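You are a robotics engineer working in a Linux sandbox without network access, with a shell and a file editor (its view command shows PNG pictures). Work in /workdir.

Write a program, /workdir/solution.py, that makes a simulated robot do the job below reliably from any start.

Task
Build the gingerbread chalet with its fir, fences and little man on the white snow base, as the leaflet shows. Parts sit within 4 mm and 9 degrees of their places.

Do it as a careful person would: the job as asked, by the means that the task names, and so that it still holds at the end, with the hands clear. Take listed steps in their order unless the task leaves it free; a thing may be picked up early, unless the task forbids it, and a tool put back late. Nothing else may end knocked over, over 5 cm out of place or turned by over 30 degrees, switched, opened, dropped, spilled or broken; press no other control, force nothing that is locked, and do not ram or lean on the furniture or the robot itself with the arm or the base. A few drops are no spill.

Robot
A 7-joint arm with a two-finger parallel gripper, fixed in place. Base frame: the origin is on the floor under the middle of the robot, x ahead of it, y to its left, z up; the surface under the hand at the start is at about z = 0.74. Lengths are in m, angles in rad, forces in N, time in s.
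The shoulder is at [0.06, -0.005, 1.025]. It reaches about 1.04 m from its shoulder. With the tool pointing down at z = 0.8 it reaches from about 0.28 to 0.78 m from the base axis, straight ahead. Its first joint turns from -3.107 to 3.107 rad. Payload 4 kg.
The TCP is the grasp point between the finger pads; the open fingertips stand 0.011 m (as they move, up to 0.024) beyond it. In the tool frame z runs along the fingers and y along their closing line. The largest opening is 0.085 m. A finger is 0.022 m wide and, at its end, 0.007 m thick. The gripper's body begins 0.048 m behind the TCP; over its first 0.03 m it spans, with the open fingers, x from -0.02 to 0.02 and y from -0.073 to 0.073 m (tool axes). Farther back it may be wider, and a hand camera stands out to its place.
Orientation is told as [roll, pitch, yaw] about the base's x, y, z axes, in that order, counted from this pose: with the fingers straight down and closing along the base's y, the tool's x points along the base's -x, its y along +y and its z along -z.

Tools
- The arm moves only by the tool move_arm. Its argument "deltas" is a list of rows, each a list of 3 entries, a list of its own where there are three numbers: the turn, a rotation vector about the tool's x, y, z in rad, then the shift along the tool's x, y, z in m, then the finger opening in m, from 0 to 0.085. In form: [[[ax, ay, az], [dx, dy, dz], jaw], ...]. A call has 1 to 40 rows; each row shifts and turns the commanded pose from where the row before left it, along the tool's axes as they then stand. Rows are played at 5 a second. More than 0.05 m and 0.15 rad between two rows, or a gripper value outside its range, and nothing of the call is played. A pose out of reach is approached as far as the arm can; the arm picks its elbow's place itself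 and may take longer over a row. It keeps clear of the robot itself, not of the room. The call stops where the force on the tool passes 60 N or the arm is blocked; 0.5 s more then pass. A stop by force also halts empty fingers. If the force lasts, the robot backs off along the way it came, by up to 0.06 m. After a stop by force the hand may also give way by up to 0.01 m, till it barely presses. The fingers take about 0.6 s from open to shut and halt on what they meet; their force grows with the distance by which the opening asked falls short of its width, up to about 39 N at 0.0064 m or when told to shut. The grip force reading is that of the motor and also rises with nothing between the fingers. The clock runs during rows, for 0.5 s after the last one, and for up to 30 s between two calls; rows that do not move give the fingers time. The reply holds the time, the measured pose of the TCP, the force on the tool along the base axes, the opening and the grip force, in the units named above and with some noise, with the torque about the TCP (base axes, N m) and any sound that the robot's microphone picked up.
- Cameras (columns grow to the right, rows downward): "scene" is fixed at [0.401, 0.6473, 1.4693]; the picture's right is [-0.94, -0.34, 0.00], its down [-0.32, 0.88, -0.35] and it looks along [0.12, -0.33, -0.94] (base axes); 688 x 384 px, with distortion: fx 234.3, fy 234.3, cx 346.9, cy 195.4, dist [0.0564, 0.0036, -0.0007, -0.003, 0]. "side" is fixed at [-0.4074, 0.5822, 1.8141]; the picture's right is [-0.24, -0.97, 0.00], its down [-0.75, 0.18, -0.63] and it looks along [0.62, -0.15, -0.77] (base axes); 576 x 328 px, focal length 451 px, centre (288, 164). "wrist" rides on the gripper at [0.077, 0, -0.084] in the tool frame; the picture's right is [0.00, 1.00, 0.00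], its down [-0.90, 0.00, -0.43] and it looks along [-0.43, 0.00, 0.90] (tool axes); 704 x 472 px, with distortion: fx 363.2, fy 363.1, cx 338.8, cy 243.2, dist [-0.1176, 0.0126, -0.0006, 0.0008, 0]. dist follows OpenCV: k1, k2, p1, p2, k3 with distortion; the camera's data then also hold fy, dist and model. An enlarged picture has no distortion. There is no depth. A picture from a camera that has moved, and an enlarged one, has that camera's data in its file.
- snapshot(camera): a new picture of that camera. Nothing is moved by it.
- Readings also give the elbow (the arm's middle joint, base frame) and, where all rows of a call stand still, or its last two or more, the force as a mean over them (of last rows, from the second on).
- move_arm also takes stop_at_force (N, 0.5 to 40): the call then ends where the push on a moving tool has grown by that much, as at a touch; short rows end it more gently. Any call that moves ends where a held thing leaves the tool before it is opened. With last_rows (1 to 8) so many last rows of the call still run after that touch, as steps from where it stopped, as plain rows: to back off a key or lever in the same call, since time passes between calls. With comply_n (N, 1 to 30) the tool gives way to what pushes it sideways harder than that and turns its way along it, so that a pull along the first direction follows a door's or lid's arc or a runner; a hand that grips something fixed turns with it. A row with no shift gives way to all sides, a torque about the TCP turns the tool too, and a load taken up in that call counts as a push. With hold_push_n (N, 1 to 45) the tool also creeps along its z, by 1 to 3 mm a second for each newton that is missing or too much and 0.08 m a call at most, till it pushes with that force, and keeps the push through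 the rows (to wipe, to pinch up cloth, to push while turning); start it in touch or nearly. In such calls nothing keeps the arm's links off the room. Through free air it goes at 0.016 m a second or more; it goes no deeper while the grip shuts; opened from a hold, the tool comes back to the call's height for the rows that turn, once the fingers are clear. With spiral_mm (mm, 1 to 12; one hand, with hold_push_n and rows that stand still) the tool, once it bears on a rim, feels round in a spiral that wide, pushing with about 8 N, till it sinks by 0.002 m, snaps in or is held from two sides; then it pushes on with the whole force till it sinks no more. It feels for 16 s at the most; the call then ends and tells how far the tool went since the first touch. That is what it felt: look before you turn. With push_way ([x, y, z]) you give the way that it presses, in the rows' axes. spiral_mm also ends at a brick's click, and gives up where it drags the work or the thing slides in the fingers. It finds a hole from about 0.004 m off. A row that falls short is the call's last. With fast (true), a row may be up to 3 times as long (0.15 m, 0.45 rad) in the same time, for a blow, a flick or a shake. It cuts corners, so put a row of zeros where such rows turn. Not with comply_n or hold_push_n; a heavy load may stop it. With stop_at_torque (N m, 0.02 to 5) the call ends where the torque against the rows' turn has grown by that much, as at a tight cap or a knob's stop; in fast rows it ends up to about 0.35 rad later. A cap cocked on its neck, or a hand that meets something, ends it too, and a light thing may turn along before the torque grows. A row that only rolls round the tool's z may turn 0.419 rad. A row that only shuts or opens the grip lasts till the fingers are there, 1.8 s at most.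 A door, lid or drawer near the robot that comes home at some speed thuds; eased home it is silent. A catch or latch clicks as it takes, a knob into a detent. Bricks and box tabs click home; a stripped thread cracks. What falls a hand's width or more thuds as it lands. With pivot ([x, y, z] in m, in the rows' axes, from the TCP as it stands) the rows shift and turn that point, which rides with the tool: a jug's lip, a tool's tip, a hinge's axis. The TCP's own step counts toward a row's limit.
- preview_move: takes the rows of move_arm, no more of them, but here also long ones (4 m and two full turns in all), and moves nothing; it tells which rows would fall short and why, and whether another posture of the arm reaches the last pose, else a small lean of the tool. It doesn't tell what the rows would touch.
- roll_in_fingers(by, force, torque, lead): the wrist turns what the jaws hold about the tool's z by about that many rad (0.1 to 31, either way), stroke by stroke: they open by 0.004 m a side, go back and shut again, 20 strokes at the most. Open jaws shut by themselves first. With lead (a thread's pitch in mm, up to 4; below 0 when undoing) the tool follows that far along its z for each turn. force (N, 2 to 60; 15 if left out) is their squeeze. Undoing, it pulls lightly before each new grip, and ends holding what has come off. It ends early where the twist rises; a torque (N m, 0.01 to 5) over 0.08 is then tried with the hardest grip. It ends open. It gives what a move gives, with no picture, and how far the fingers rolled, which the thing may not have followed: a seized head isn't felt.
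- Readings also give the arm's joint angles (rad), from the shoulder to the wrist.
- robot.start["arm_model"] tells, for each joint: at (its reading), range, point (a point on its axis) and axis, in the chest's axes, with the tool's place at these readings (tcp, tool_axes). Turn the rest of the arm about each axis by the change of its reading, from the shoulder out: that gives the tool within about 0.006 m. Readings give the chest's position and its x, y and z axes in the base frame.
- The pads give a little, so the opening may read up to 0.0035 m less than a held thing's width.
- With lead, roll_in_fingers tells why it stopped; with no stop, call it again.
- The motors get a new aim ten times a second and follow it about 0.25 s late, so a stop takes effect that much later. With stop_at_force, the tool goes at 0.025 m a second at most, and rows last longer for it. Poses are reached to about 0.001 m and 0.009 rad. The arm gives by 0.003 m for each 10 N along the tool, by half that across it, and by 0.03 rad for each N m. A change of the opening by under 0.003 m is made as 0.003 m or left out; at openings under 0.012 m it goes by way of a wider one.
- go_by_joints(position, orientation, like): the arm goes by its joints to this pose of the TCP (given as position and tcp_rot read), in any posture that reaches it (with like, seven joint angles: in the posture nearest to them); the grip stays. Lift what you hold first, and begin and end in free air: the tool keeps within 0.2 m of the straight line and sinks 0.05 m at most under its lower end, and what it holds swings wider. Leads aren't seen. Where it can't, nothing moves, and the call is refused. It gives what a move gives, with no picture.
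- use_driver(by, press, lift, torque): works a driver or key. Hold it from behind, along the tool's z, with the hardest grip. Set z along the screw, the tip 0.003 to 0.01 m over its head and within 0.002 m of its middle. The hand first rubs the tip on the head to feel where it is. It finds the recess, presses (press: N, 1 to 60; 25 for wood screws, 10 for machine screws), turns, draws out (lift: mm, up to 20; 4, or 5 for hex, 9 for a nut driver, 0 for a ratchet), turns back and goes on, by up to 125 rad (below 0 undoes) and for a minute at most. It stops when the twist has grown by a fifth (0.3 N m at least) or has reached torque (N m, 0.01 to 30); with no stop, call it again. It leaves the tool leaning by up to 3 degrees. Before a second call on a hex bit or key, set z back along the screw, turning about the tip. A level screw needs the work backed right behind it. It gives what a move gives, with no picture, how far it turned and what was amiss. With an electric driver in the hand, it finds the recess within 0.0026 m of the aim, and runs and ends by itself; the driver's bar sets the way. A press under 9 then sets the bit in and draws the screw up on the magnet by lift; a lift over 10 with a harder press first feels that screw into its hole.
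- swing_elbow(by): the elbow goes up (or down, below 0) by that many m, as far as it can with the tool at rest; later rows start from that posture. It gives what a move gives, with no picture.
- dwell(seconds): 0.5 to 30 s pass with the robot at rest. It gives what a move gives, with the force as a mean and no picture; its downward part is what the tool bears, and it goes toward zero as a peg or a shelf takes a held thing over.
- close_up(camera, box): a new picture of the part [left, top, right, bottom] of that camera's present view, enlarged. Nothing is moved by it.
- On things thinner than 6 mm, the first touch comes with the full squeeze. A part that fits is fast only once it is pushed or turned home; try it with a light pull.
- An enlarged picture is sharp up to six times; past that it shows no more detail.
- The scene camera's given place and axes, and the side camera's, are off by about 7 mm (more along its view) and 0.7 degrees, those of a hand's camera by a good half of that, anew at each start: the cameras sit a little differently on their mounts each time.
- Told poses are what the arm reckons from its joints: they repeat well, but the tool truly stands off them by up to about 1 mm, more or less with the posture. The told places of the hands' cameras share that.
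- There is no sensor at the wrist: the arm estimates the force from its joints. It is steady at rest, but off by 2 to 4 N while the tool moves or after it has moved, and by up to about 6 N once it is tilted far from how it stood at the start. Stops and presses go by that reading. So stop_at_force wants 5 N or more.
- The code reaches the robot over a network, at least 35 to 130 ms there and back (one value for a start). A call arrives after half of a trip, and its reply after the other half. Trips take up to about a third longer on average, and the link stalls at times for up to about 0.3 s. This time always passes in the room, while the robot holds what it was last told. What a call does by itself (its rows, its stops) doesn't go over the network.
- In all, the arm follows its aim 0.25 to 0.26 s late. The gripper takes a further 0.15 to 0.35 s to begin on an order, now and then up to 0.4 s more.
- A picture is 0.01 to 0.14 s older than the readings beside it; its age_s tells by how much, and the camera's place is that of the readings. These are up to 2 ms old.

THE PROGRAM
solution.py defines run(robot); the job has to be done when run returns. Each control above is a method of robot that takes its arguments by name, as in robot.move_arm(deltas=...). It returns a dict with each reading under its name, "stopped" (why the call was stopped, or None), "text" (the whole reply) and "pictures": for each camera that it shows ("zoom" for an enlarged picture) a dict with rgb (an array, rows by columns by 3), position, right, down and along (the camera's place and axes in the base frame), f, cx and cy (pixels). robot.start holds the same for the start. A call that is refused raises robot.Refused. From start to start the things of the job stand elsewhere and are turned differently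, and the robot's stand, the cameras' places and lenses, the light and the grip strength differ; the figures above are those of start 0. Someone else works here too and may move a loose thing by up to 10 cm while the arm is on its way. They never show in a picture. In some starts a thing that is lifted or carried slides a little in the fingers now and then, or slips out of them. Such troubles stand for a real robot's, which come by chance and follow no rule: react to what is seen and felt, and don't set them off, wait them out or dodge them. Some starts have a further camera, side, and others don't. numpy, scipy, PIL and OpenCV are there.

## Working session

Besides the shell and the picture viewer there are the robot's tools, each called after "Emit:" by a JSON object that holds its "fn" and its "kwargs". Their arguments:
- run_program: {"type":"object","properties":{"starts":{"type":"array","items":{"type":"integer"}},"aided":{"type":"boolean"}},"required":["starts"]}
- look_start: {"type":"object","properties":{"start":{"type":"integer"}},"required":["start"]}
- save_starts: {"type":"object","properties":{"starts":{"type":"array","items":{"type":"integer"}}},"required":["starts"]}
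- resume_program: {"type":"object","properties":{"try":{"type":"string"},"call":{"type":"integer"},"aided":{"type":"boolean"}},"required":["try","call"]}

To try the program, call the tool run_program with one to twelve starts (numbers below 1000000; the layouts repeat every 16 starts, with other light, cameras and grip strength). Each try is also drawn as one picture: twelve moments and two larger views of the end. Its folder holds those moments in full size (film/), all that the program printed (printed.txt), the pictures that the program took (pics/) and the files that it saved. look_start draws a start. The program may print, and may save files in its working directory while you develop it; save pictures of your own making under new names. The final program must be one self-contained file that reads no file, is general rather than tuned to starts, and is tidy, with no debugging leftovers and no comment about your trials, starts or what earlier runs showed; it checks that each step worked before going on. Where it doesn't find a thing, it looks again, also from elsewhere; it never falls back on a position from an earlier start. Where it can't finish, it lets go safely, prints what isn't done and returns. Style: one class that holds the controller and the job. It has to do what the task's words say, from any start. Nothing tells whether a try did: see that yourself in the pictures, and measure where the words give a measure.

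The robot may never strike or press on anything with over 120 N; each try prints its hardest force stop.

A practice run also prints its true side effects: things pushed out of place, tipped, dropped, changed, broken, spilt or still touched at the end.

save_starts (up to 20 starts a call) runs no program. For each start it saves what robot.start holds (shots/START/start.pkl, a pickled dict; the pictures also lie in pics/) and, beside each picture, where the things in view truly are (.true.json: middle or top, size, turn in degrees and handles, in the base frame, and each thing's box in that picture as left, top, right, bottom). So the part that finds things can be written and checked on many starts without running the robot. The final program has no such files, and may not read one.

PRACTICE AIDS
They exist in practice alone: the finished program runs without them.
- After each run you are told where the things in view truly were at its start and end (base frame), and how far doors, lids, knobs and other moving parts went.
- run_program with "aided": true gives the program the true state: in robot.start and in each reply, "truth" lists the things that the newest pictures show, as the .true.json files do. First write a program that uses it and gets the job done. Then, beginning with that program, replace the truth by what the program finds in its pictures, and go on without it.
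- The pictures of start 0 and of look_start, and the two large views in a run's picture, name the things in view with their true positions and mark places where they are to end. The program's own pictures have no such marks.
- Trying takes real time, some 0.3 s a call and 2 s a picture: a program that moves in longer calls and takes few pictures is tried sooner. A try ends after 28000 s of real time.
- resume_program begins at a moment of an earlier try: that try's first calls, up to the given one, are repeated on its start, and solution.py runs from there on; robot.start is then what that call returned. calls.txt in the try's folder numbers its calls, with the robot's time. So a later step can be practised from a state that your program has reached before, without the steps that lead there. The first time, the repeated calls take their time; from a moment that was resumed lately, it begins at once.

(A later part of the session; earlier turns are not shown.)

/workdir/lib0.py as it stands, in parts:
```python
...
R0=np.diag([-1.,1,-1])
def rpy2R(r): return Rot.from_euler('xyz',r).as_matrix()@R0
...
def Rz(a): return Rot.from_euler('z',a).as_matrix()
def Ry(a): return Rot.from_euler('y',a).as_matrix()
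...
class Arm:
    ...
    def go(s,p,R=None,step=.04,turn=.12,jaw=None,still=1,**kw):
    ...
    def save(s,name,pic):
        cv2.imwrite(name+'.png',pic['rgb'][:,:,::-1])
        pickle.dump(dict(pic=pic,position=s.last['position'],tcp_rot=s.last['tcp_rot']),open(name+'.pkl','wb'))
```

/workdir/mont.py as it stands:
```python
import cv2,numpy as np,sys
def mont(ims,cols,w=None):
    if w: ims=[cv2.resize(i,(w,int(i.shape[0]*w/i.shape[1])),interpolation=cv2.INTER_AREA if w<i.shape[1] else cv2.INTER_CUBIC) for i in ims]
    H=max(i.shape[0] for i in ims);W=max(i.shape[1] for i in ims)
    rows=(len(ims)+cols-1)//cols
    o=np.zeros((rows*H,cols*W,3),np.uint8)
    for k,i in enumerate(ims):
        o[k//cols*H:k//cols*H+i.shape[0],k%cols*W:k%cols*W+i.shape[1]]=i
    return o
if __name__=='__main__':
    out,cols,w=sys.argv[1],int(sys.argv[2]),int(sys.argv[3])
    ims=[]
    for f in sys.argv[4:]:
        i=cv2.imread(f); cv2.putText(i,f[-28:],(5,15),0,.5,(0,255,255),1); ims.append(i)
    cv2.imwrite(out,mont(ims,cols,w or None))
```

View /workdir/v/a.png

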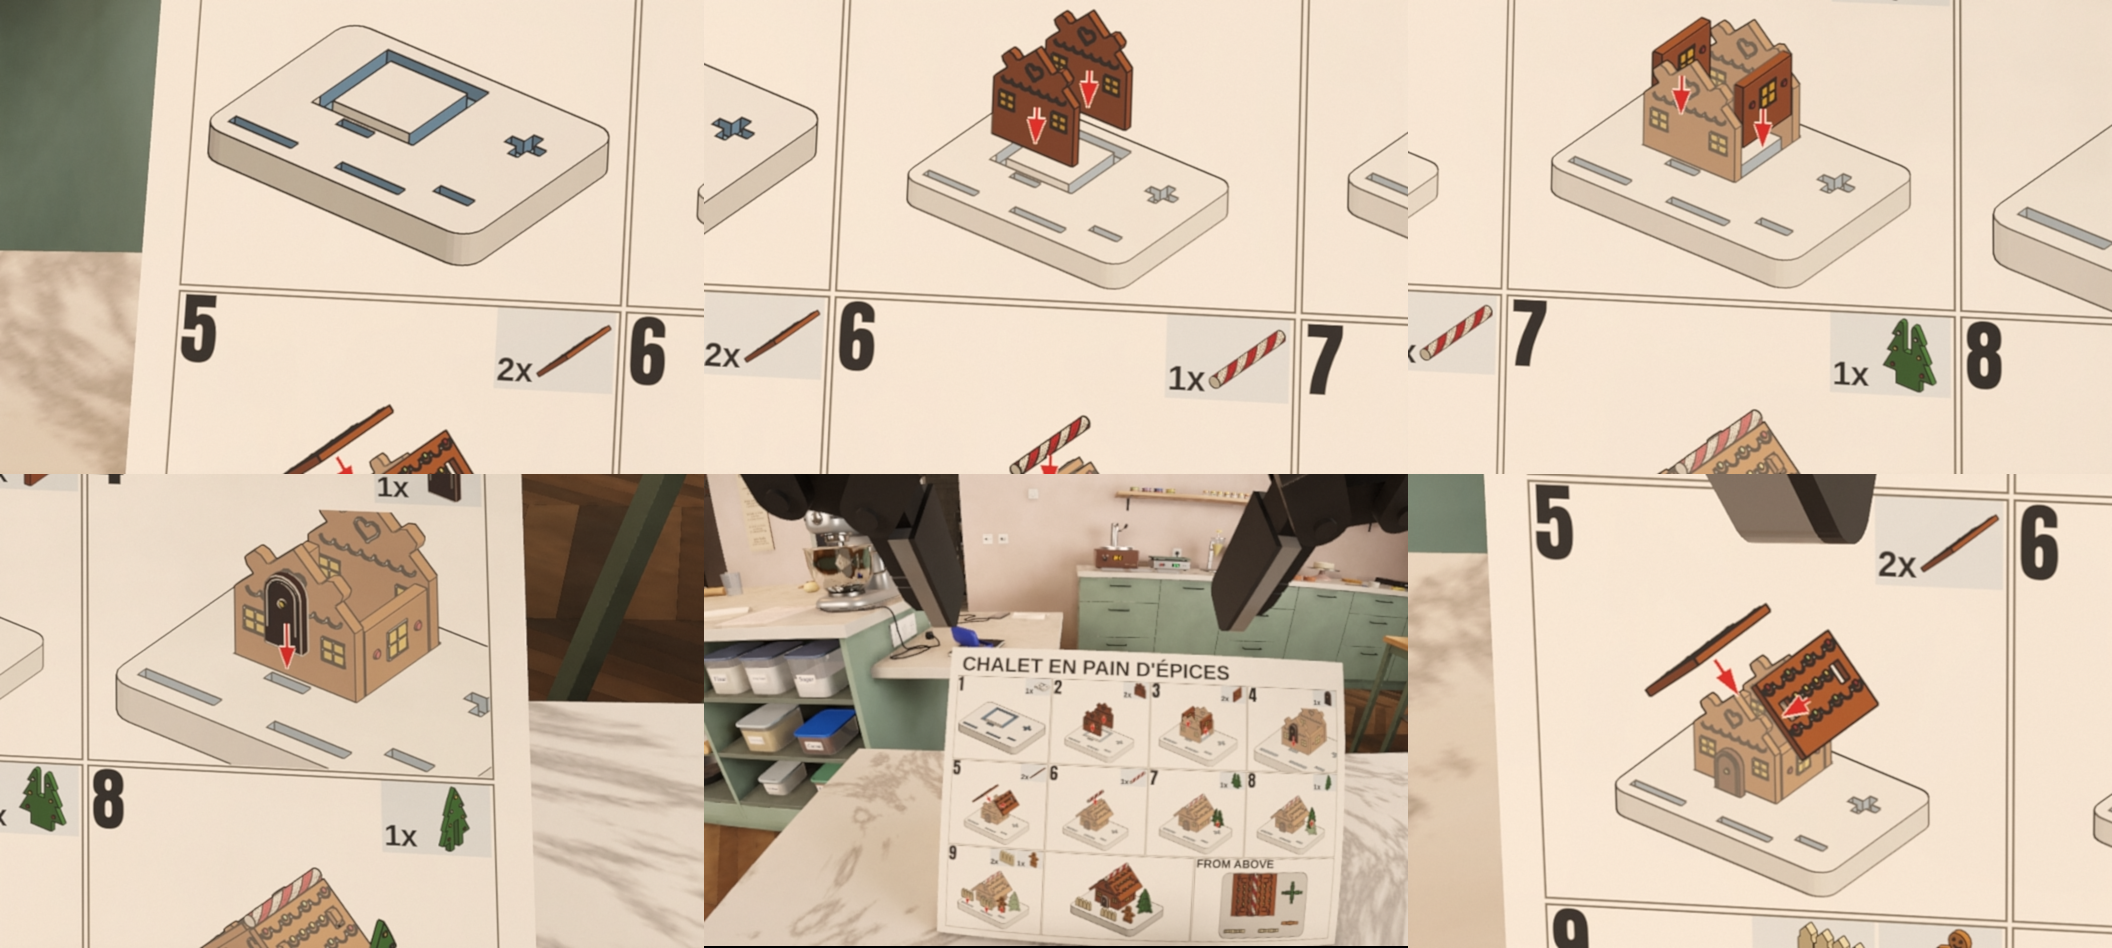

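View /workdir/v/b.png

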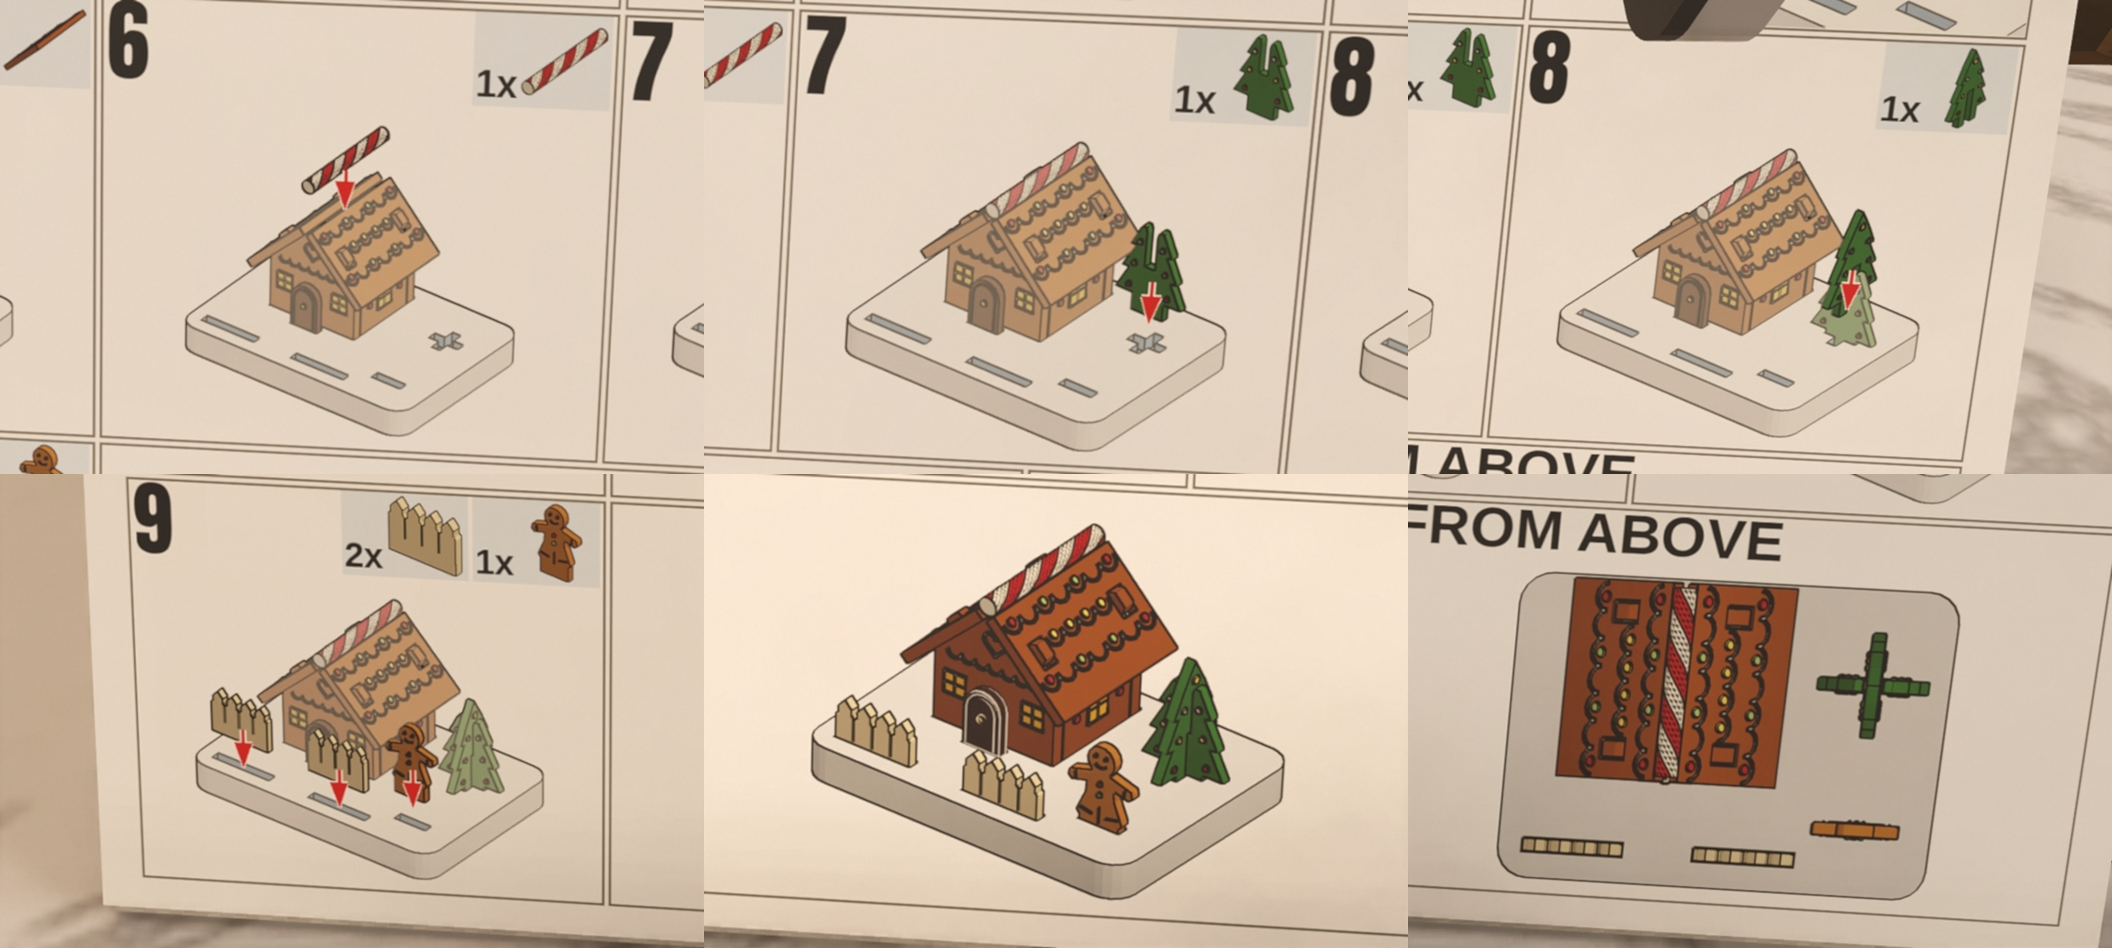

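```bash
cd /workdir; cat >> lib0.py <<'E'
CAMP=np.array([0.077,0,-0.084]); CA=np.radians(25.46)
CAMR=np.array([[0,-np.cos(CA),-np.sin(CA)],[1,0,0],[0,-np.sin(CA),np.cos(CA)]])
def lookpose(target,yaw,tilt,dist):
    "camera looks at target; tilt = angle of the view from straight down, toward heading yaw"
    R=Rz(yaw)@Ry(-(tilt-CA))@R0
    along=R@CAMR[:,2]
    return np.array(target)-along*dist-R@CAMP,R
def proj(P,X):
    d=np.array(X)-P['position']; z=d@P['along']; x,y=d@P['right']/z,d@P['down']/z
    if 'dist' in P:
        k1,k2,p1,p2,k3=P['dist']; r=x*x+y*y; k=1+k1*r+k2*r*r+k3*r**3
        x,y=x*k+2*p1*x*y+p2*(r+2*x*x),y*k+p1*(r+2*y*y)+2*p2*x*y
    return np.stack([P['cx']+P['f']*x,P['cy']+P.get('fy',P['f'])*y],-1)
def nominal(a):
    P=dict(a.r.start['pictures']['wrist']); R=rpy2R(a.last['tcp_rot']); C=R@CAMR
    P.update(position=np.array(a.last['position'])+R@CAMP,right=C[:,0],down=C[:,1],along=C[:,2]); return P
def zoom(a,name,pts,m=8):
    uv=proj(nominal(a),pts); lo=np.maximum(uv.min(0)-m,0); hi=np.minimum(uv.max(0)+m,[703,471])
    r=a.r.close_up(camera='wrist',box=[int(lo[0]),int(lo[1]),int(hi[0]),int(hi[1])]); a.save(name,r['pictures']['zoom'])
def box(c,s,yaw):
    return np.array([np.array(c)+Rz(yaw)@(np.array(s)*[i,j,k]/2) for i in(-1,1) for j in(-1,1) for k in(-1,1)])
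E
cat lib0.py > solution.py; cat >> solution.py <<'E'
def run(robot):
    a=Arm(robot); d=np.radians
    T=robot.start['truth']; print(type(T))
    b=np.array([0.496,-0.139,0.778]); by=d(-89)
    for i,(yaw,tilt,dist) in enumerate([(0,25.46,.3),(-45,25.46,.27),(-90,25.46,.3),(-90,5,.27),(-135,25.46,.3),(-180,25.46,.3),(-180,10,.25),(-270,25.46,.3)]):
        p,R=lookpose(b,d(yaw),d(tilt),dist)
        if i==0: print(robot.preview_move(deltas=[[[0,0,3.],[0,0,0],.085],[[0,0,3.],[0,0,0],.085]]));print(robot.preview_move(deltas=[[[0,0,-3.],[0,0,0],.085],[[0,0,-3.],[0,0,0],.085]]))
        r=a.go(p,R); print(r['joint angles'],[v for k,v in r.items() if 'allow' in k])
        a.save(f'b{i}',robot.snapshot(camera='wrist')['pictures']['wrist'])
        zoom(a,f'bz{i}',box(b,[.24,.18,0],by),0)
E
```

```text
(no output)
```

Emit:
{"fn": "run_program", "kwargs": {"starts": [14], "aided": true}}

```text
start 14: the program ran to its end; ended at 11 s after 26 calls; force stops 0; side effects: none; picture: runs/005_start14/film.png
truly, at the start (base frame, m): snow base middle [0.496, -0.139, 0.765], turned -89.0 degrees; gingerbread gable middle [0.521, 0.062, 0.805], turned -89.0 degrees; gingerbread wall middle [0.411, 0.059, 0.781], turned -89.0 degrees; gingerbread roof middle [0.498, 0.182, 0.791], turned -89.0 degrees; white chocolate fence middle [0.453, -0.44, 0.772], turned -89.0 degrees; gingerbread gable middle [0.576, 0.063, 0.805], turned -89.0 degrees; gingerbread wall middle [0.466, 0.061, 0.781], turned -89.0 degrees; gingerbread roof middle [0.558, 0.183, 0.791], turned -89.0 degrees; white chocolate fence middle [0.508, -0.438, 0.772], turned -89.0 degrees; candy stick middle [0.428, 0.18, 0.766], turned -159.0 degrees; chocolate door middle [0.563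, -0.437, 0.779], turned -89.0 degrees; fir half with a split top middle [0.53, -0.323, 0.79], turned -89.0 degrees; fir half with a split foot middle [0.585, -0.321, 0.799], turned -89.0 degrees; gingerbread man middle [0.446, -0.325, 0.787], turned -89.0 degrees; chalet board middle [0.486, -0.139, 0.752], turned -89.0 degrees; chalet leaflet middle [0.792, -0.014, 0.873], turned -93.0 degrees
truly, at the end (base frame, m): snow base middle [0.496, -0.139, 0.765], turned -89.0 degrees; gingerbread gable middle [0.521, 0.062, 0.805], turned -89.0 degrees; gingerbread wall middle [0.411, 0.059, 0.781], turned -89.0 degrees; gingerbread roof middle [0.498, 0.182, 0.791], turned -89.0 degrees; white chocolate fence middle [0.453, -0.44, 0.772], turned -89.0 degrees; gingerbread gable middle [0.576, 0.063, 0.805], turned -89.0 degrees; gingerbread wall middle [0.466, 0.061, 0.781], turned -89.0 degrees; gingerbread roof middle [0.558, 0.183, 0.791], turned -89.0 degrees; white chocolate fence middle [0.508, -0.438, 0.772], turned -89.0 degrees; candy stick middle [0.428, 0.18, 0.766], turned -159.0 degrees; chocolate door middle [0.563, -0.437, 0.779], turned -89.0 degrees; fir half with a split top middle [0.53, -0.323, 0.79], turned -89.0 degrees; fir half with a split foot middle [0.585, -0.321, 0.799], turned -89.0 degrees; gingerbread man middle [0.446, -0.325, 0.787], turned -89.0 degrees; chalet board middle [0.486, -0.139, 0.752], turned -89.0 degrees; chalet leaflet middle [0.792, -0.014, 0.873], turned -93.0 degrees
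0.752, 0.792]}, {'name': 'candy stick', 'centre': [0.428, 0.18, 0.766], 'size': [0.013, 0.013, 0.11], 'yaw': -159.0, 'tilt': 90, 'foot_top_z': [0.76, 0.773]}, {'name': 'chocolate door', 'centre': [0.563, -0.437, 0.779], 'size': [0.028, 0.008, 0.054], 'yaw': -89.0, 'tilt': 0, 'foot_top_z': [0.752, 0.806]}, {'name': 'fir half with a split top', 'centre': [0.53, -0.323, 0.79], 'size': [0.062, 0.008, 0.076], 'yaw': -89.0, 'tilt': 0, 'foot_top_z': [0.752, 0.828]}, {'name': 'fir half with a split foot', 'centre': [0.585, -0.321, 0.799], 'size': [0.062, 0.008, 0.094], 'yaw': -89.0, 'tilt': 0, 'foot_top_z': [0.752, 0.846]}, {'name': 'gingerbread man', 'centre': [0.446, -0.325, 0.787], 'size': [0.048, 0.008, 0.07], 'yaw': -89.0, 'tilt': 0, 'foot_top_z': [0.752, 0.822]}, {'name': 'chalet board', 'centre': [0.486, -0.139, 0.752], 'size': [0.78, 0.3, 0.025], 'yaw': -89.0, 'tilt': 0, 'foot_top_z': [0.74, 0.765]}, {'name': 'chalet leaflet', 'centre': [0.792, -0.014, 0.873], 'size': [0.42, 0.193, 0.265], 'yaw': -93.0, 'tilt': 0, 'foot_top_z': [0.74, 1.005]}], 'pictures': {}}
go [ 0.444  -0.139   0.9649] err [ 0.3 -0.1 -0.1] [ 2. -2. -2.] F [-0.3, -1.0, 0.8] 0.0851 None 1.5 []
[0.113, 0.351, 0.627, 1.766, -0.23, 1.098, -2.553] [[1.396, -6.283]]
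go [ 0.4684 -0.1114  0.9378] err [ 0.2  0.4 -0.7] [1.4 1.4 2.4] F [-0.8, 0.3, 0.4] 0.0851 None 3.8 []
[0.49, 0.597, 1.175, 1.777, -0.593, 1.182, -3.06] [[0.524, -6.283]]
go [ 0.496  -0.087   0.9649] err [-10.4  -8.8 -10.1] [  0.3  -2.  280.8] F [-1.3, -0.4, 1.9] 0.0851 None 5.7 []
[0.492, 1.318, 2.112, 1.707, -1.21, 2.049, -3.058] [[0.0, -6.283]]
go [ 0.496  -0.1582  0.9414] err [-2.3 23.5 -0.2] [-159.3  -27.7  282.8] F [0.2, 1.7, 0.2] 0.0851 None 6.8 []
[0.298, 1.223, 1.869, 1.557, -1.201, 2.051, -3.06] [[0.0, -6.283]]
go [ 0.5327 -0.1023  0.9649] err [-38.9 -32.  -23.4] [ 193.9  -58.1 1057.1] F [0.0, 1.5, 0.3] 0.0851 None 7.7 []
[0.3, 1.223, 1.871, 1.562, -1.203, 2.049, -3.067] [[0.0, -6.283]]
go [ 0.548  -0.139   0.9649] err [-55.3   4.3 -24.5] [ 173.2 -141.1 1839.4] F [0.1, 0.8, 0.4] 0.0851 None 8.5 []
[0.3, 1.225, 1.871, 1.566, -1.203, 2.047, -3.063] [[0.0, -6.283]]
go [ 0.4876 -0.139   0.9227] err [  8.6 -12.3  -0.3] [  -7.4  -14.  1845.8] F [-1.1, -1.8, 0.8] 0.0851 None 9.6 []
[0.209, 1.223, 1.768, 1.511, -1.218, 2.049, -3.06] [[0.0, -6.283]]
go [ 0.496  -0.191   0.9649] err [ -0.7  40.2 -42.6] [  -32.8   389.6 -2848.5] F [-0.3, -1.7, 1.3] 0.0851 None 10.5 []
[0.213, 1.223, 1.77, 1.52, -1.218, 2.047, -3.063] [[0.0, -6.283]]
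```

```bash
cd /workdir; head -c 1500 runs/005_start14/printed.txt; echo; python3 - <<'E'
import pickle,numpy as np
for s in range(16):
    st=pickle.load(open(f'shots/{s}/start.pkl','rb'))
    print(s,st['joint angles'],st['elbow'])
print(st['arm_model'])
E
python3 mont.py v/a.png 2 0 runs/005_start14/{b0,bz0,b1,bz1}.png
```

```text
<class 'list'>
{'stopped': None, 'text': 'would fall short: row 1, 2 (row 1: joint 6, 7 at its end (1 is at the shoulder); short by 0.001 m and 1.658 rad; another posture of the arm reaches the last pose)', 'would fall short': 'row 1, 2 (row 1: joint 6, 7 at its end (1 is at the shoulder); short by 0.001 m and 1.658 rad; another posture of the arm reaches the last pose)', 'truth': [{'name': 'snow base', 'centre': [0.496, -0.139, 0.765], 'size': [0.24, 0.18, 0.026], 'yaw': -89.0, 'tilt': 0, 'foot_top_z': [0.752, 0.778]}, {'name': 'gingerbread gable', 'centre': [0.521, 0.062, 0.805], 'size': [0.09, 0.01, 0.107], 'yaw': -89.0, 'tilt': 0, 'foot_top_z': [0.752, 0.859]}, {'name': 'gingerbread wall', 'centre': [0.411, 0.059, 0.781], 'size': [0.068, 0.01, 0.058], 'yaw': -89.0, 'tilt': 0, 'foot_top_z': [0.752, 0.81]}, {'name': 'gingerbread roof', 'centre': [0.498, 0.182, 0.791], 'size': [0.116, 0.078, 0.008], 'yaw': -89.0, 'tilt': 90, 'foot_top_z': [0.752, 0.83]}, {'name': 'white chocolate fence', 'centre': [0.453, -0.44, 0.772], 'size': [0.056, 0.008, 0.04], 'yaw': -89.0, 'tilt': 0, 'foot_top_z': [0.752, 0.792]}, {'name': 'gingerbread gable', 'centre': [0.576, 0.063, 0.805], 'size': [0.09, 0.01, 0.107], 'yaw': -89.0, 'tilt': 0, 'foot_top_z': [0.752, 0.859]}, {'name': 'gingerbread wall', 'centre': [0.466, 0.061, 0.781], 'size': [0.068, 0.01, 0.058], 'yaw': -89.0, 'tilt': 0, 'foot_top_z': [0.752, 0.81]}, {'name': 'gingerbread roof', 'centre': [0.558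, 0.183, 0.791], 'size': [0.116, 0.07
0 [-0.042, 0.291, -0.602, 1.553, 0.168, 1.347, 2.564] [0.177, -0.0109, 1.4292]
1 [-0.567, 0.557, -0.988, 1.508, 0.473, 1.332, 2.679] [0.24, -0.1239, 1.3849]
2 [-0.483, 0.398, -1.133, 1.4, 0.356, 1.566, 2.524] [0.195, -0.0812, 1.4151]
3 [1.271, 0.335, -0.096, 1.477, 0.033, 1.332, 1.773] [0.106, 0.1302, 1.422]
4 [0.951, 0.29, -0.002, 1.48, -0.002, 1.368, 2.19] [0.1339, 0.095, 1.428]
5 [0.717, 0.372, -0.059, 1.447, 0.023, 1.321, 2.361] [0.178, 0.0962, 1.4169]
6 [1.042, 0.262, 0.091, 1.393, -0.024, 1.487, 2.189] [0.1199, 0.092, 1.4309]
7 [-1.072, 0.283, 0.0, 1.438, 0.0, 1.422, -2.072] [0.1119, -0.1059, 1.4289]
8 [1.59, 0.361, -0.009, 1.398, 0.003, 1.379, 1.543] [0.0629, 0.1489, 1.4178]
9 [0.464, 0.473, -0.225, 1.33, 0.105, 1.351, 2.452] [0.2331, 0.0799, 1.3997]
10 [-0.513, 0.422, -1.196, 1.398, 0.391, 1.578, 2.494] [0.2009, -0.09, 1.411]
11 [1.51, 0.365, -0.049, 1.454, 0.017, 1.323, 1.583] [0.0739, 0.1492, 1.4182]
12 [2.143, -0.75, 1.494, 1.684, 0.75, 1.539, 2.438] [0.222, -0.2309, 1.3371]
13 [1.192, 0.33, -0.038, 1.546, 0.012, 1.265, 1.909] [0.115, 0.125, 1.423]
14 [-0.122, 0.492, 0.628, 1.374, -0.29, 1.368, -2.389] [0.26, -0.031, 1.394]
15 [0.869, 0.267, -0.038, 1.482, 0.01, 1.393, 2.234] [0.136, 0.0812, 1.431]
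{'at': [0.869, 0.26738, -0.03805, 1.48213, 0.01065, 1.39207, 2.2335], 'range': [[-3.05433, 3.05433], [-2.19911, 2.19911], [-3.05433, 3.05433], [0.03491, 2.53073], [-3.05433, 3.05433], [-2.04204, 2.04204], [-3.05433, 3.05433]], 'point': [[0.06, 0.0, -0.1284], [0.0641, -0.0035, 0.0], [0.1049, 0.0349, 0.2029], [0.1357, 0.0812, 0.4059], [0.257, 0.2468, 0.3689], [0.3211, 0.329, 0.3501], [0.321, 0.3291, 0.1827]], 'axis': [[0.0, 0.0, 1.0], [-0.7636, 0.6456, 0.0], [-0.1706, -0.2018, -0.9645], [-0.7867, 0.6172, 0.01], [-0.606, -0.7754, 0.1776], [-0.7879, 0.6158, -0.0005], [-0.0005, 0.0001, 1.0]], 'slides': [False, False, False, False, False, False, False], 'tcp': [0.3211, 0.3291, 0.0406], 'tool_axes': [[-1.0, 0.0006, -0.0005], [0.0006, 1.0, -0.0001], [0.0005, -0.0001, -1.0]]}
```

View /workdir/v/a.png

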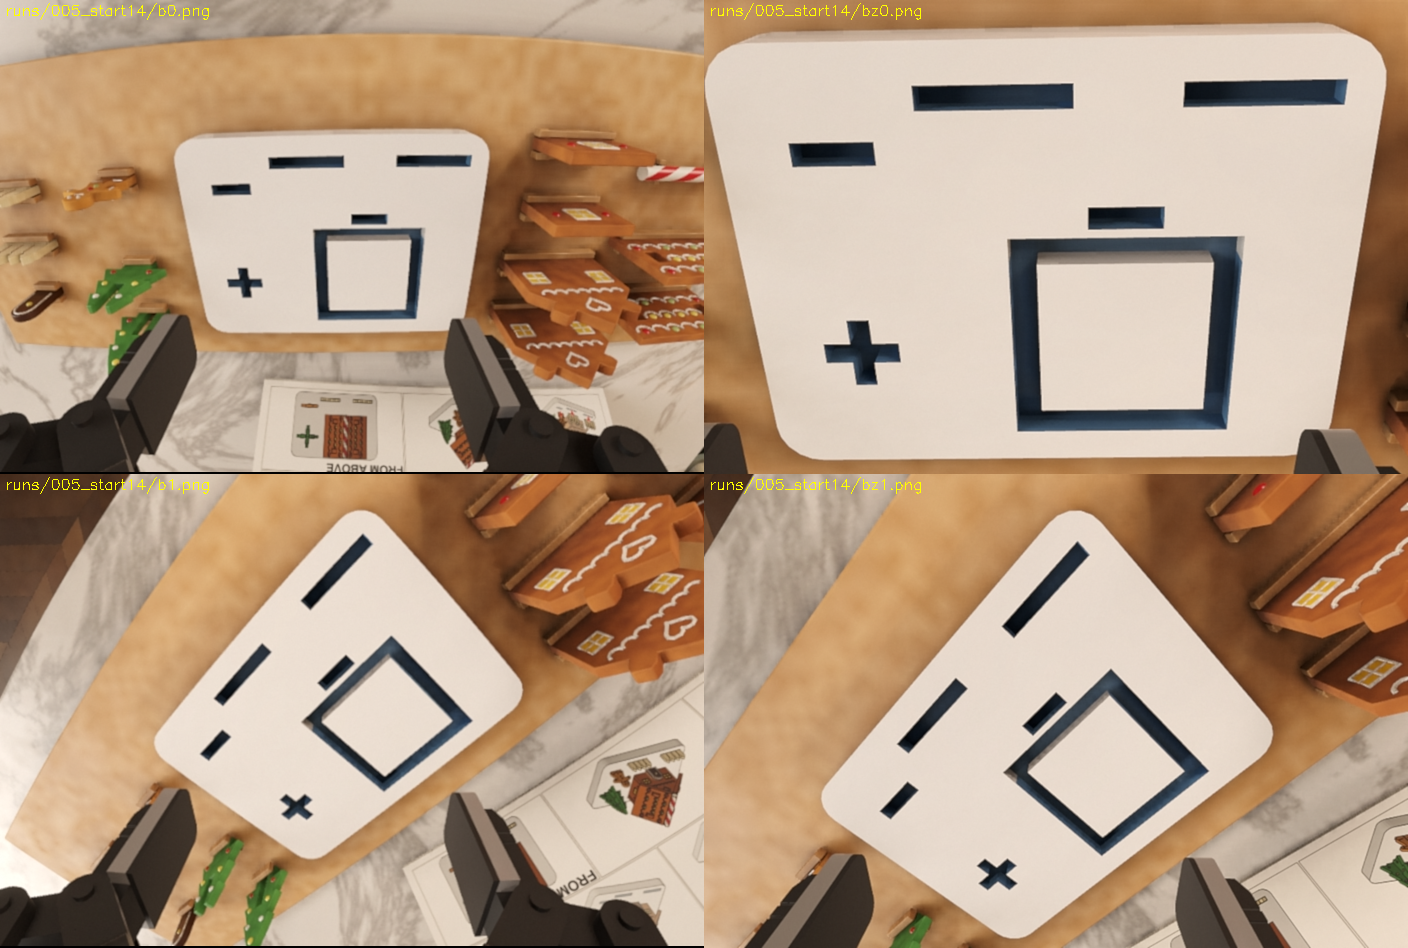

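```bash
cd /workdir; cat lib0.py > solution.py; cat >> solution.py <<'E'
def run(robot):
    a=Arm(robot); d=np.radians
    T=robot.start['truth']
    b=np.array([0.496,-0.139,0.778]); by=d(-89)
    def view(name,c,s,yaw,tilt,dist):
        p,R=lookpose(c,d(yaw),d(tilt),dist)
        r=a.go(p,R,still=2); print(r['joint angles'])
        zoom(a,name,box(c,s,by),6)
    def B(x,y,z): return np.array([0.486,-0.139,0.752])+Rz(by)@np.array([x,y,z])/1000
    for i,(yaw,tilt,dist) in enumerate([(0,25.46,.3),(45,25.46,.27),(90,25.46,.3),(90,5,.27),(135,25.46,.3),(180,25.46,.3),(180,10,.27),(225,25.46,.3),(270,25.46,.3)]):
        view(f'b{i}',b,[.22,.16,0],yaw,tilt,dist)
    view('bk_roof',B(-320,50,40),[.13,.08,.08],215,35,.33)
    view('bk_gable',B(-200,60,50),[.1,.08,.1],181,35,.33)
    view('bk_small',B(250,30,30),[.2,.15,.08],181,35,.33)
    view('door_s',B(300,70,25),[.05,.03,.06],120,45,.25)
    view('firfoot_a',B(185,95,47),[.07,.02,.1],50,45,.25)
    view('fence',B(300,-40,20),[.07,.02,.045],1,50,.25)
    view('door',B(300,70,27),[.04,.02,.06],1,45,.25)
    view('man',B(185,-45,35),[.055,.02,.075],1,50,.25)
    view('firtop',B(185,40,38),[.07,.02,.08],1,50,.25)
    view('firfoot',B(185,95,47),[.07,.02,.1],1,35,.25)
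    view('wall',B(-200,-70,29),[.08,.02,.06],1,50,.25)
    view('gable',B(-200,40,53),[.1,.02,.11],1,50,.25)
    view('roof',B(-320,20,39),[.125,.02,.08],1,55,.25)
    view('candy',B(-320,-50,14),[.125,.03,.02],1,25,.25)
    view('roof_s',B(-320,20,39),[.125,.02,.08],20,30,.25)
E
```

```text
(no output)
```

Emit:
{"fn": "run_program", "kwargs": {"starts": [14], "aided": true}}

```text
start 14: the program crashed; ended at 52 s after 46 calls; force stops 0; side effects: none; picture: runs/006_start14/film.png
truly, at the start (base frame, m): snow base middle [0.496, -0.139, 0.765], turned -89.0 degrees; gingerbread gable middle [0.521, 0.062, 0.805], turned -89.0 degrees; gingerbread wall middle [0.411, 0.059, 0.781], turned -89.0 degrees; gingerbread roof middle [0.498, 0.182, 0.791], turned -89.0 degrees; white chocolate fence middle [0.453, -0.44, 0.772], turned -89.0 degrees; gingerbread gable middle [0.576, 0.063, 0.805], turned -89.0 degrees; gingerbread wall middle [0.466, 0.061, 0.781], turned -89.0 degrees; gingerbread roof middle [0.558, 0.183, 0.791], turned -89.0 degrees; white chocolate fence middle [0.508, -0.438, 0.772], turned -89.0 degrees; candy stick middle [0.428, 0.18, 0.766], turned -159.0 degrees; chocolate door middle [0.563, -0.437, 0.779], turned -89.0 degrees; fir half with a split top middle [0.53, -0.323, 0.79], turned -89.0 degrees; fir half with a split foot middle [0.585, -0.321, 0.799], turned -89.0 degrees; gingerbread man middle [0.446, -0.325, 0.787], turned -89.0 degrees; chalet board middle [0.486, -0.139, 0.752], turned -89.0 degrees; chalet leaflet middle [0.792, -0.014, 0.873], turned -93.0 degrees
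truly, at the end (base frame, m): snow base middle [0.496, -0.139, 0.765], turned -89.0 degrees; gingerbread gable middle [0.521, 0.062, 0.805], turned -89.0 degrees; gingerbread wall middle [0.411, 0.059, 0.781], turned -89.0 degrees; gingerbread roof middle [0.498, 0.182, 0.791], turned -89.0 degrees; white chocolate fence middle [0.453, -0.44, 0.772], turned -89.0 degrees; gingerbread gable middle [0.576, 0.063, 0.805], turned -89.0 degrees; gingerbread wall middle [0.466, 0.061, 0.781], turned -89.0 degrees; gingerbread roof middle [0.558, 0.183, 0.791], turned -89.0 degrees; white chocolate fence middle [0.508, -0.438, 0.772], turned -89.0 degrees; candy stick middle [0.428, 0.18, 0.766], turned -159.0 degrees; chocolate door middle [0.563, -0.437, 0.779], turned -89.0 degrees; fir half with a split top middle [0.53, -0.323, 0.79], turned -89.0 degrees; fir half with a split foot middle [0.585, -0.321, 0.799], turned -89.0 degrees; gingerbread man middle [0.446, -0.325, 0.787], turned -89.0 degrees
1, -2.6, 2.4] 0.0851 None 33.2 []
[-0.906, 0.689, -0.22, 1.161, -0.145, 1.464, -0.48]
go [ 0.3647 -0.4412  0.8883] err [ 80.6 -41.1  48.2] [ -97.5 -159.6 1006.3] F [0.1, -3.0, 1.1] 0.0851 None 35.9 []
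[-1.185, 0.953, -0.113, 0.836, -0.419, 1.524, -0.913]
go [ 0.4851 -0.4391  0.9024] err [20.  59.8 58.3] [ -98.7 -159.  1006.2] F [-0.9, -1.2, 0.1] 0.0851 None 37.7 []
[-0.99, 0.728, -0.096, 1.171, -0.407, 1.283, -1.045]
go [ 0.3577 -0.3263  0.9033] err [ -13.7 -100.3   29.3] [ -99.5 -161.7 1001.8] F [1.8, -0.2, 2.5] 0.0851 None 39.7 []
[-1.33, 0.73, -0.112, 1.311, -0.426, 1.354, -0.7]
go [ 0.4427 -0.3248  0.9063] err [-55.7 -29.6  37. ] [-100.1 -160.8 1001.9] F [-1.1, -1.4, 2.7] 0.0851 None 41.3 []
[-1.229, 0.607, -0.133, 1.511, -0.468, 1.227, -0.766]
go [ 0.5307 -0.3232  0.9337] err [-103.9   44.1   44.4] [-100.4 -158.7 1003.9] F [-1.7, -2.5, 1.0] 0.0851 None 43.0 []
[-0.901, 0.367, -0.08, 1.682, -0.298, 1.03, -1.131]
go [0.326  0.0582 0.8973] err [-317.5 -306.6  -32.2] [ -99.7 -158.2 1003. ] F [-1.0, -0.8, -0.1] 0.0851 None 46.2 []
[-1.897, 0.529, 0.164, 2.005, -0.278, 1.145, 0.161]
go [0.4359 0.0602 0.9213] err [-374.8 -214.5  -23.2] [ -99.7 -158.2 1003. ] F [-2.2, -3.9, 2.3] 0.0851 None 47.8 []
[-1.845, 0.278, 0.176, 2.299, -0.264, 1.091, 0.129]
go [0.404  0.1796 0.8993] err [-455.3 -296.8  -44.6] [ -98.6 -158.2 1007.6] F [1.3, -1.7, 1.2] 0.0851 None 49.6 []
[-2.143, 0.52, 0.267, 2.194, -0.103, 1.066, 0.424]
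go [0.4011 0.1796 0.908 ] err [-455.3 -299.3  -44.5] [ -98.9 -156.5 1000.5] F [1.4, -0.6, -0.3] 0.0851 None 51.6 []
[-2.274, 0.113, 0.304, 2.524, -0.23, 0.66, 0.649]
Traceback (most recent call last):
  File "solution.py", line 79, in run
    view('candy',B(-320,-50,14),[.125,.03,.02],1,25,.25)
    ~~~~^^^^^^^^^^^^^^^^^^^^^^^^^^^^^^^^^^^^^^^^^^^^^^^^
  File "solution.py", line 62, in view
    zoom(a,name,box(c,s,by),6)
    ~~~~^^^^^^^^^^^^^^^^^^^^^^
  File "solution.py", line 52, in zoom
    r=a.r.close_up(camera='wrist',box=[int(lo[0]),int(lo[1]),int(hi[0]),int(hi[1])]); a.save(name,r['pictures']['zoom'])
Refused: 485 is not a number from 0 to 472
```

```bash
cd /workdir; head -28 runs/006_start14/printed.txt | cut -c1-170
```

```text
go [ 0.444  -0.139   0.9649] err [-0.3  0.1  0.1] [ 2. -0. -2.] F [-0.6, -1.4, 0.9] 0.0851 None 1.6 []
[0.113, 0.351, 0.627, 1.766, -0.23, 1.1, -2.553]
go [ 0.4684 -0.1666  0.9378] err [ 0.3  0.  -0.4] [ 2.8 -2.8 -0.4] F [-1.7, 0.6, 0.2] 0.0851 None 4.0 []
[-0.089, 0.435, 0.431, 1.705, -0.209, 1.045, -1.766]
go [ 0.496  -0.191   0.9649] err [ 0.1 -0.  -0.4] [-2.   2.   0.2] F [-0.9, -1.3, 1.3] 0.0851 None 6.4 []
[-0.244, 0.468, 0.258, 1.527, -0.122, 1.162, -1.047]
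go [ 0.496  -0.1198  0.9414] err [-0.2 -0.2 -0.4] [-0.9 -1.9  0.9] F [-0.3, -0.4, 2.4] 0.0851 None 8.0 []
[0.271, 0.445, 0.426, 1.749, 0.218, 0.951, -1.583]
go [ 0.5327 -0.1757  0.9649] err [-0.2 -0.5 -0.6] [0.  0.  1.8] F [-1.9, 0.0, 1.3] 0.0851 None 10.6 []
[-0.291, 0.525, 0.108, 1.421, -0.058, 1.199, -0.379]
go [ 0.548  -0.139   0.9649] err [ 0.4  0.4 -0.6] [-3.  -0.   1.6] F [0.4, -0.8, 0.3] 0.0851 None 13.1 []
[-0.326, 0.538, -0.08, 1.403, 0.049, 1.203, 0.243]
go [ 0.4911 -0.139   0.9424] err [ 0.3 -0.3  0.1] [-1.9  0.8  3.1] F [-0.4, -2.5, 0.1] 0.0851 None 14.7 []
[-0.494, 0.302, -0.143, 1.906, -0.08, 0.686, 0.422]
go [ 0.5327 -0.1023  0.9649] err [0.6 0.3 0.1] [-1.4 -1.4  1.2] F [-1.7, 0.1, 0.3] 0.0851 None 17.1 []
[-0.389, 0.499, -0.274, 1.487, 0.143, 1.173, 0.88]
go [ 0.496  -0.087   0.9649] err [-0.   0.2 -0.5] [-0.  -3.  -1.2] F [-0.9, -0.7, 1.1] 0.0851 None 19.5 []
[-0.524, 0.44, -0.471, 1.623, 0.216, 1.126, 1.567]
go [0.6119 0.2389 0.9922] err [-0.2  0.6 -0.3] [-2.5  0.1  2.1] F [1.1, 0.7, 1.7] 0.0851 None 22.4 []
[0.374, 0.944, -0.199, 0.56, 0.185, 1.812, 0.136]
go [0.6419 0.0638 1.0022] err [-0.4 -0.4 -0.8] [-2.   2.5  0.5] F [-1.4, 0.3, 1.6] 0.0851 None 24.5 []
[0.066, 0.88, -0.113, 0.653, 0.068, 1.78, -0.12]
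go [ 0.6198 -0.3867  0.9822] err [ 1.8 74.2  1.5] [-1.9 -6.5  0.5] F [-0.7, 0.9, -0.4] 0.0851 None 29.0 []
[-0.475, 1.19, -0.182, 0.035, 0.265, 2.056, 0.522]
go [ 0.5993 -0.5037  0.9004] err [ 19.8 185.1  78.3] [ -99.2 -159.5 1001.3] F [-0.1, 0.9, 2.7] 0.0851 None 30.0 []
[-0.49, 1.196, -0.185, 0.044, 0.26, 2.047, 0.469]
go [ 0.5353 -0.3806  0.9224] err [-56.1  74.4  53.4] [ -98.1 -163.1 1006.4] F [-0.1, -2.6, 2.4] 0.0851 None 33.2 []
[-0.906, 0.689, -0.22, 1.161, -0.145, 1.464, -0.48]
```

```bash
cd /workdir; cat > meas.py <<'E'
from lib0 import *
from mont import mont
def load(f):
    d=pickle.load(open(f+'.pkl','rb')); return d
def corrected(P,cal):
    C=np.stack([P['right'],P['down'],P['along']],1); u,_,v=np.linalg.svd(C); C=u@v
    Q=dict(P); Q['position']=P['position']+C@cal[:3]; C=C@Rot.from_rotvec(cal[3:6]).as_matrix()
    Q['right'],Q['down'],Q['along']=C.T; return Q
def rectify(P,o,u,v,ur,vr,res):
    "image of plane o+u*a+v*b; ranges in mm"
    a=np.arange(ur[0],ur[1],res); b=np.arange(vr[1],vr[0],-res)
    A,B=np.meshgrid(a,b); X=o+A[...,None]*u/1000+B[...,None]*v/1000
    uv=proj(P,X).astype(np.float32)
    return cv2.remap(P['rgb'][:,:,::-1],uv[...,0],uv[...,1],cv2.INTER_CUBIC)
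def grid(im,ur,vr,res,step=10):
    im=im.copy(); o=im.copy()
    for x in range(int(np.ceil(ur[0]/step))*step,int(ur[1])+1,step):
        c=int(round((x-ur[0])/res)); cv2.line(o,(c,0),(c,im.shape[0]),(255,255,0),1); cv2.putText(im,str(x),(c+2,12),0,.4,(255,0,0),1);cv2.putText(o,str(x),(c+2,12),0,.4,(255,0,0),1)
    for y in range(int(np.ceil(vr[0]/step))*step,int(vr[1])+1,step):
        c=int(round((vr[1]-y)/res)); cv2.line(o,(0,c),(im.shape[1],c),(255,255,0),1); cv2.putText(im,str(y),(2,c-2),0,.4,(255,0,0),1);cv2.putText(o,str(y),(2,c-2),0,.4,(255,0,0),1)
    return cv2.addWeighted(im,.6,o,.4,0)
E
python3 - <<'E'
from meas import *
import pickle
for s in range(6):
    st=pickle.load(open(f'shots/{s}/start.pkl','rb')); P=st['pictures']['wrist']; m=st['arm_model']; R=np.array(m['tool_axes']).T
    print(R.T@(P['position']-st['position']), R.T@P['along'], R.T@P['right'])
by=np.radians(-89)
P=load('runs/006_start14/b0')['pic']
im=rectify(P,np.array([0.496,-0.139,0.778]),Rz(by)[:,0],Rz(by)[:,1],(-125,125),(-95,95),.2)
cv2.imwrite('v/a.png',grid(im,(-125,125),(-95,95),.2))
E
```

```text
[ 0.0774919   0.00058734 -0.08460751] [-4.2971001e-01 -6.0328000e-04  9.0294278e-01] [-2.9999000e-04  1.0000005e+00  5.0009000e-04]
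[ 0.0772081  0.0004018 -0.0845926] [-0.42989129  0.00143558  0.90295614] [ 6.00040000e-04  1.00000103e+00 -1.19985000e-03]
[ 0.07709387 -0.00072072 -0.08451647] [-4.3059445e-01 -1.6041000e-04  9.0242926e-01] [-1.0982400e-03  1.0000019e+00 -3.0022000e-04]
[ 7.590e-02 -2.625e-05 -8.460e-02] [-4.3009991e-01 -5.8189000e-04  9.0280036e-01] [-1.1000000e-03  1.0000001e+00  1.0000000e-04]
[ 0.07700096 -0.00096074 -0.08460252] [-4.3080208e-01  3.6011000e-04  9.0250546e-01] [ 4.00000000e-04  1.00000579e+00 -2.00000000e-04]
[ 0.0771152  -0.00012492 -0.08467756] [-4.2999640e-01  6.5800000e-06  9.0283306e-01] [-1.80000000e-06  1.00000424e+00  1.00000000e-06]
```

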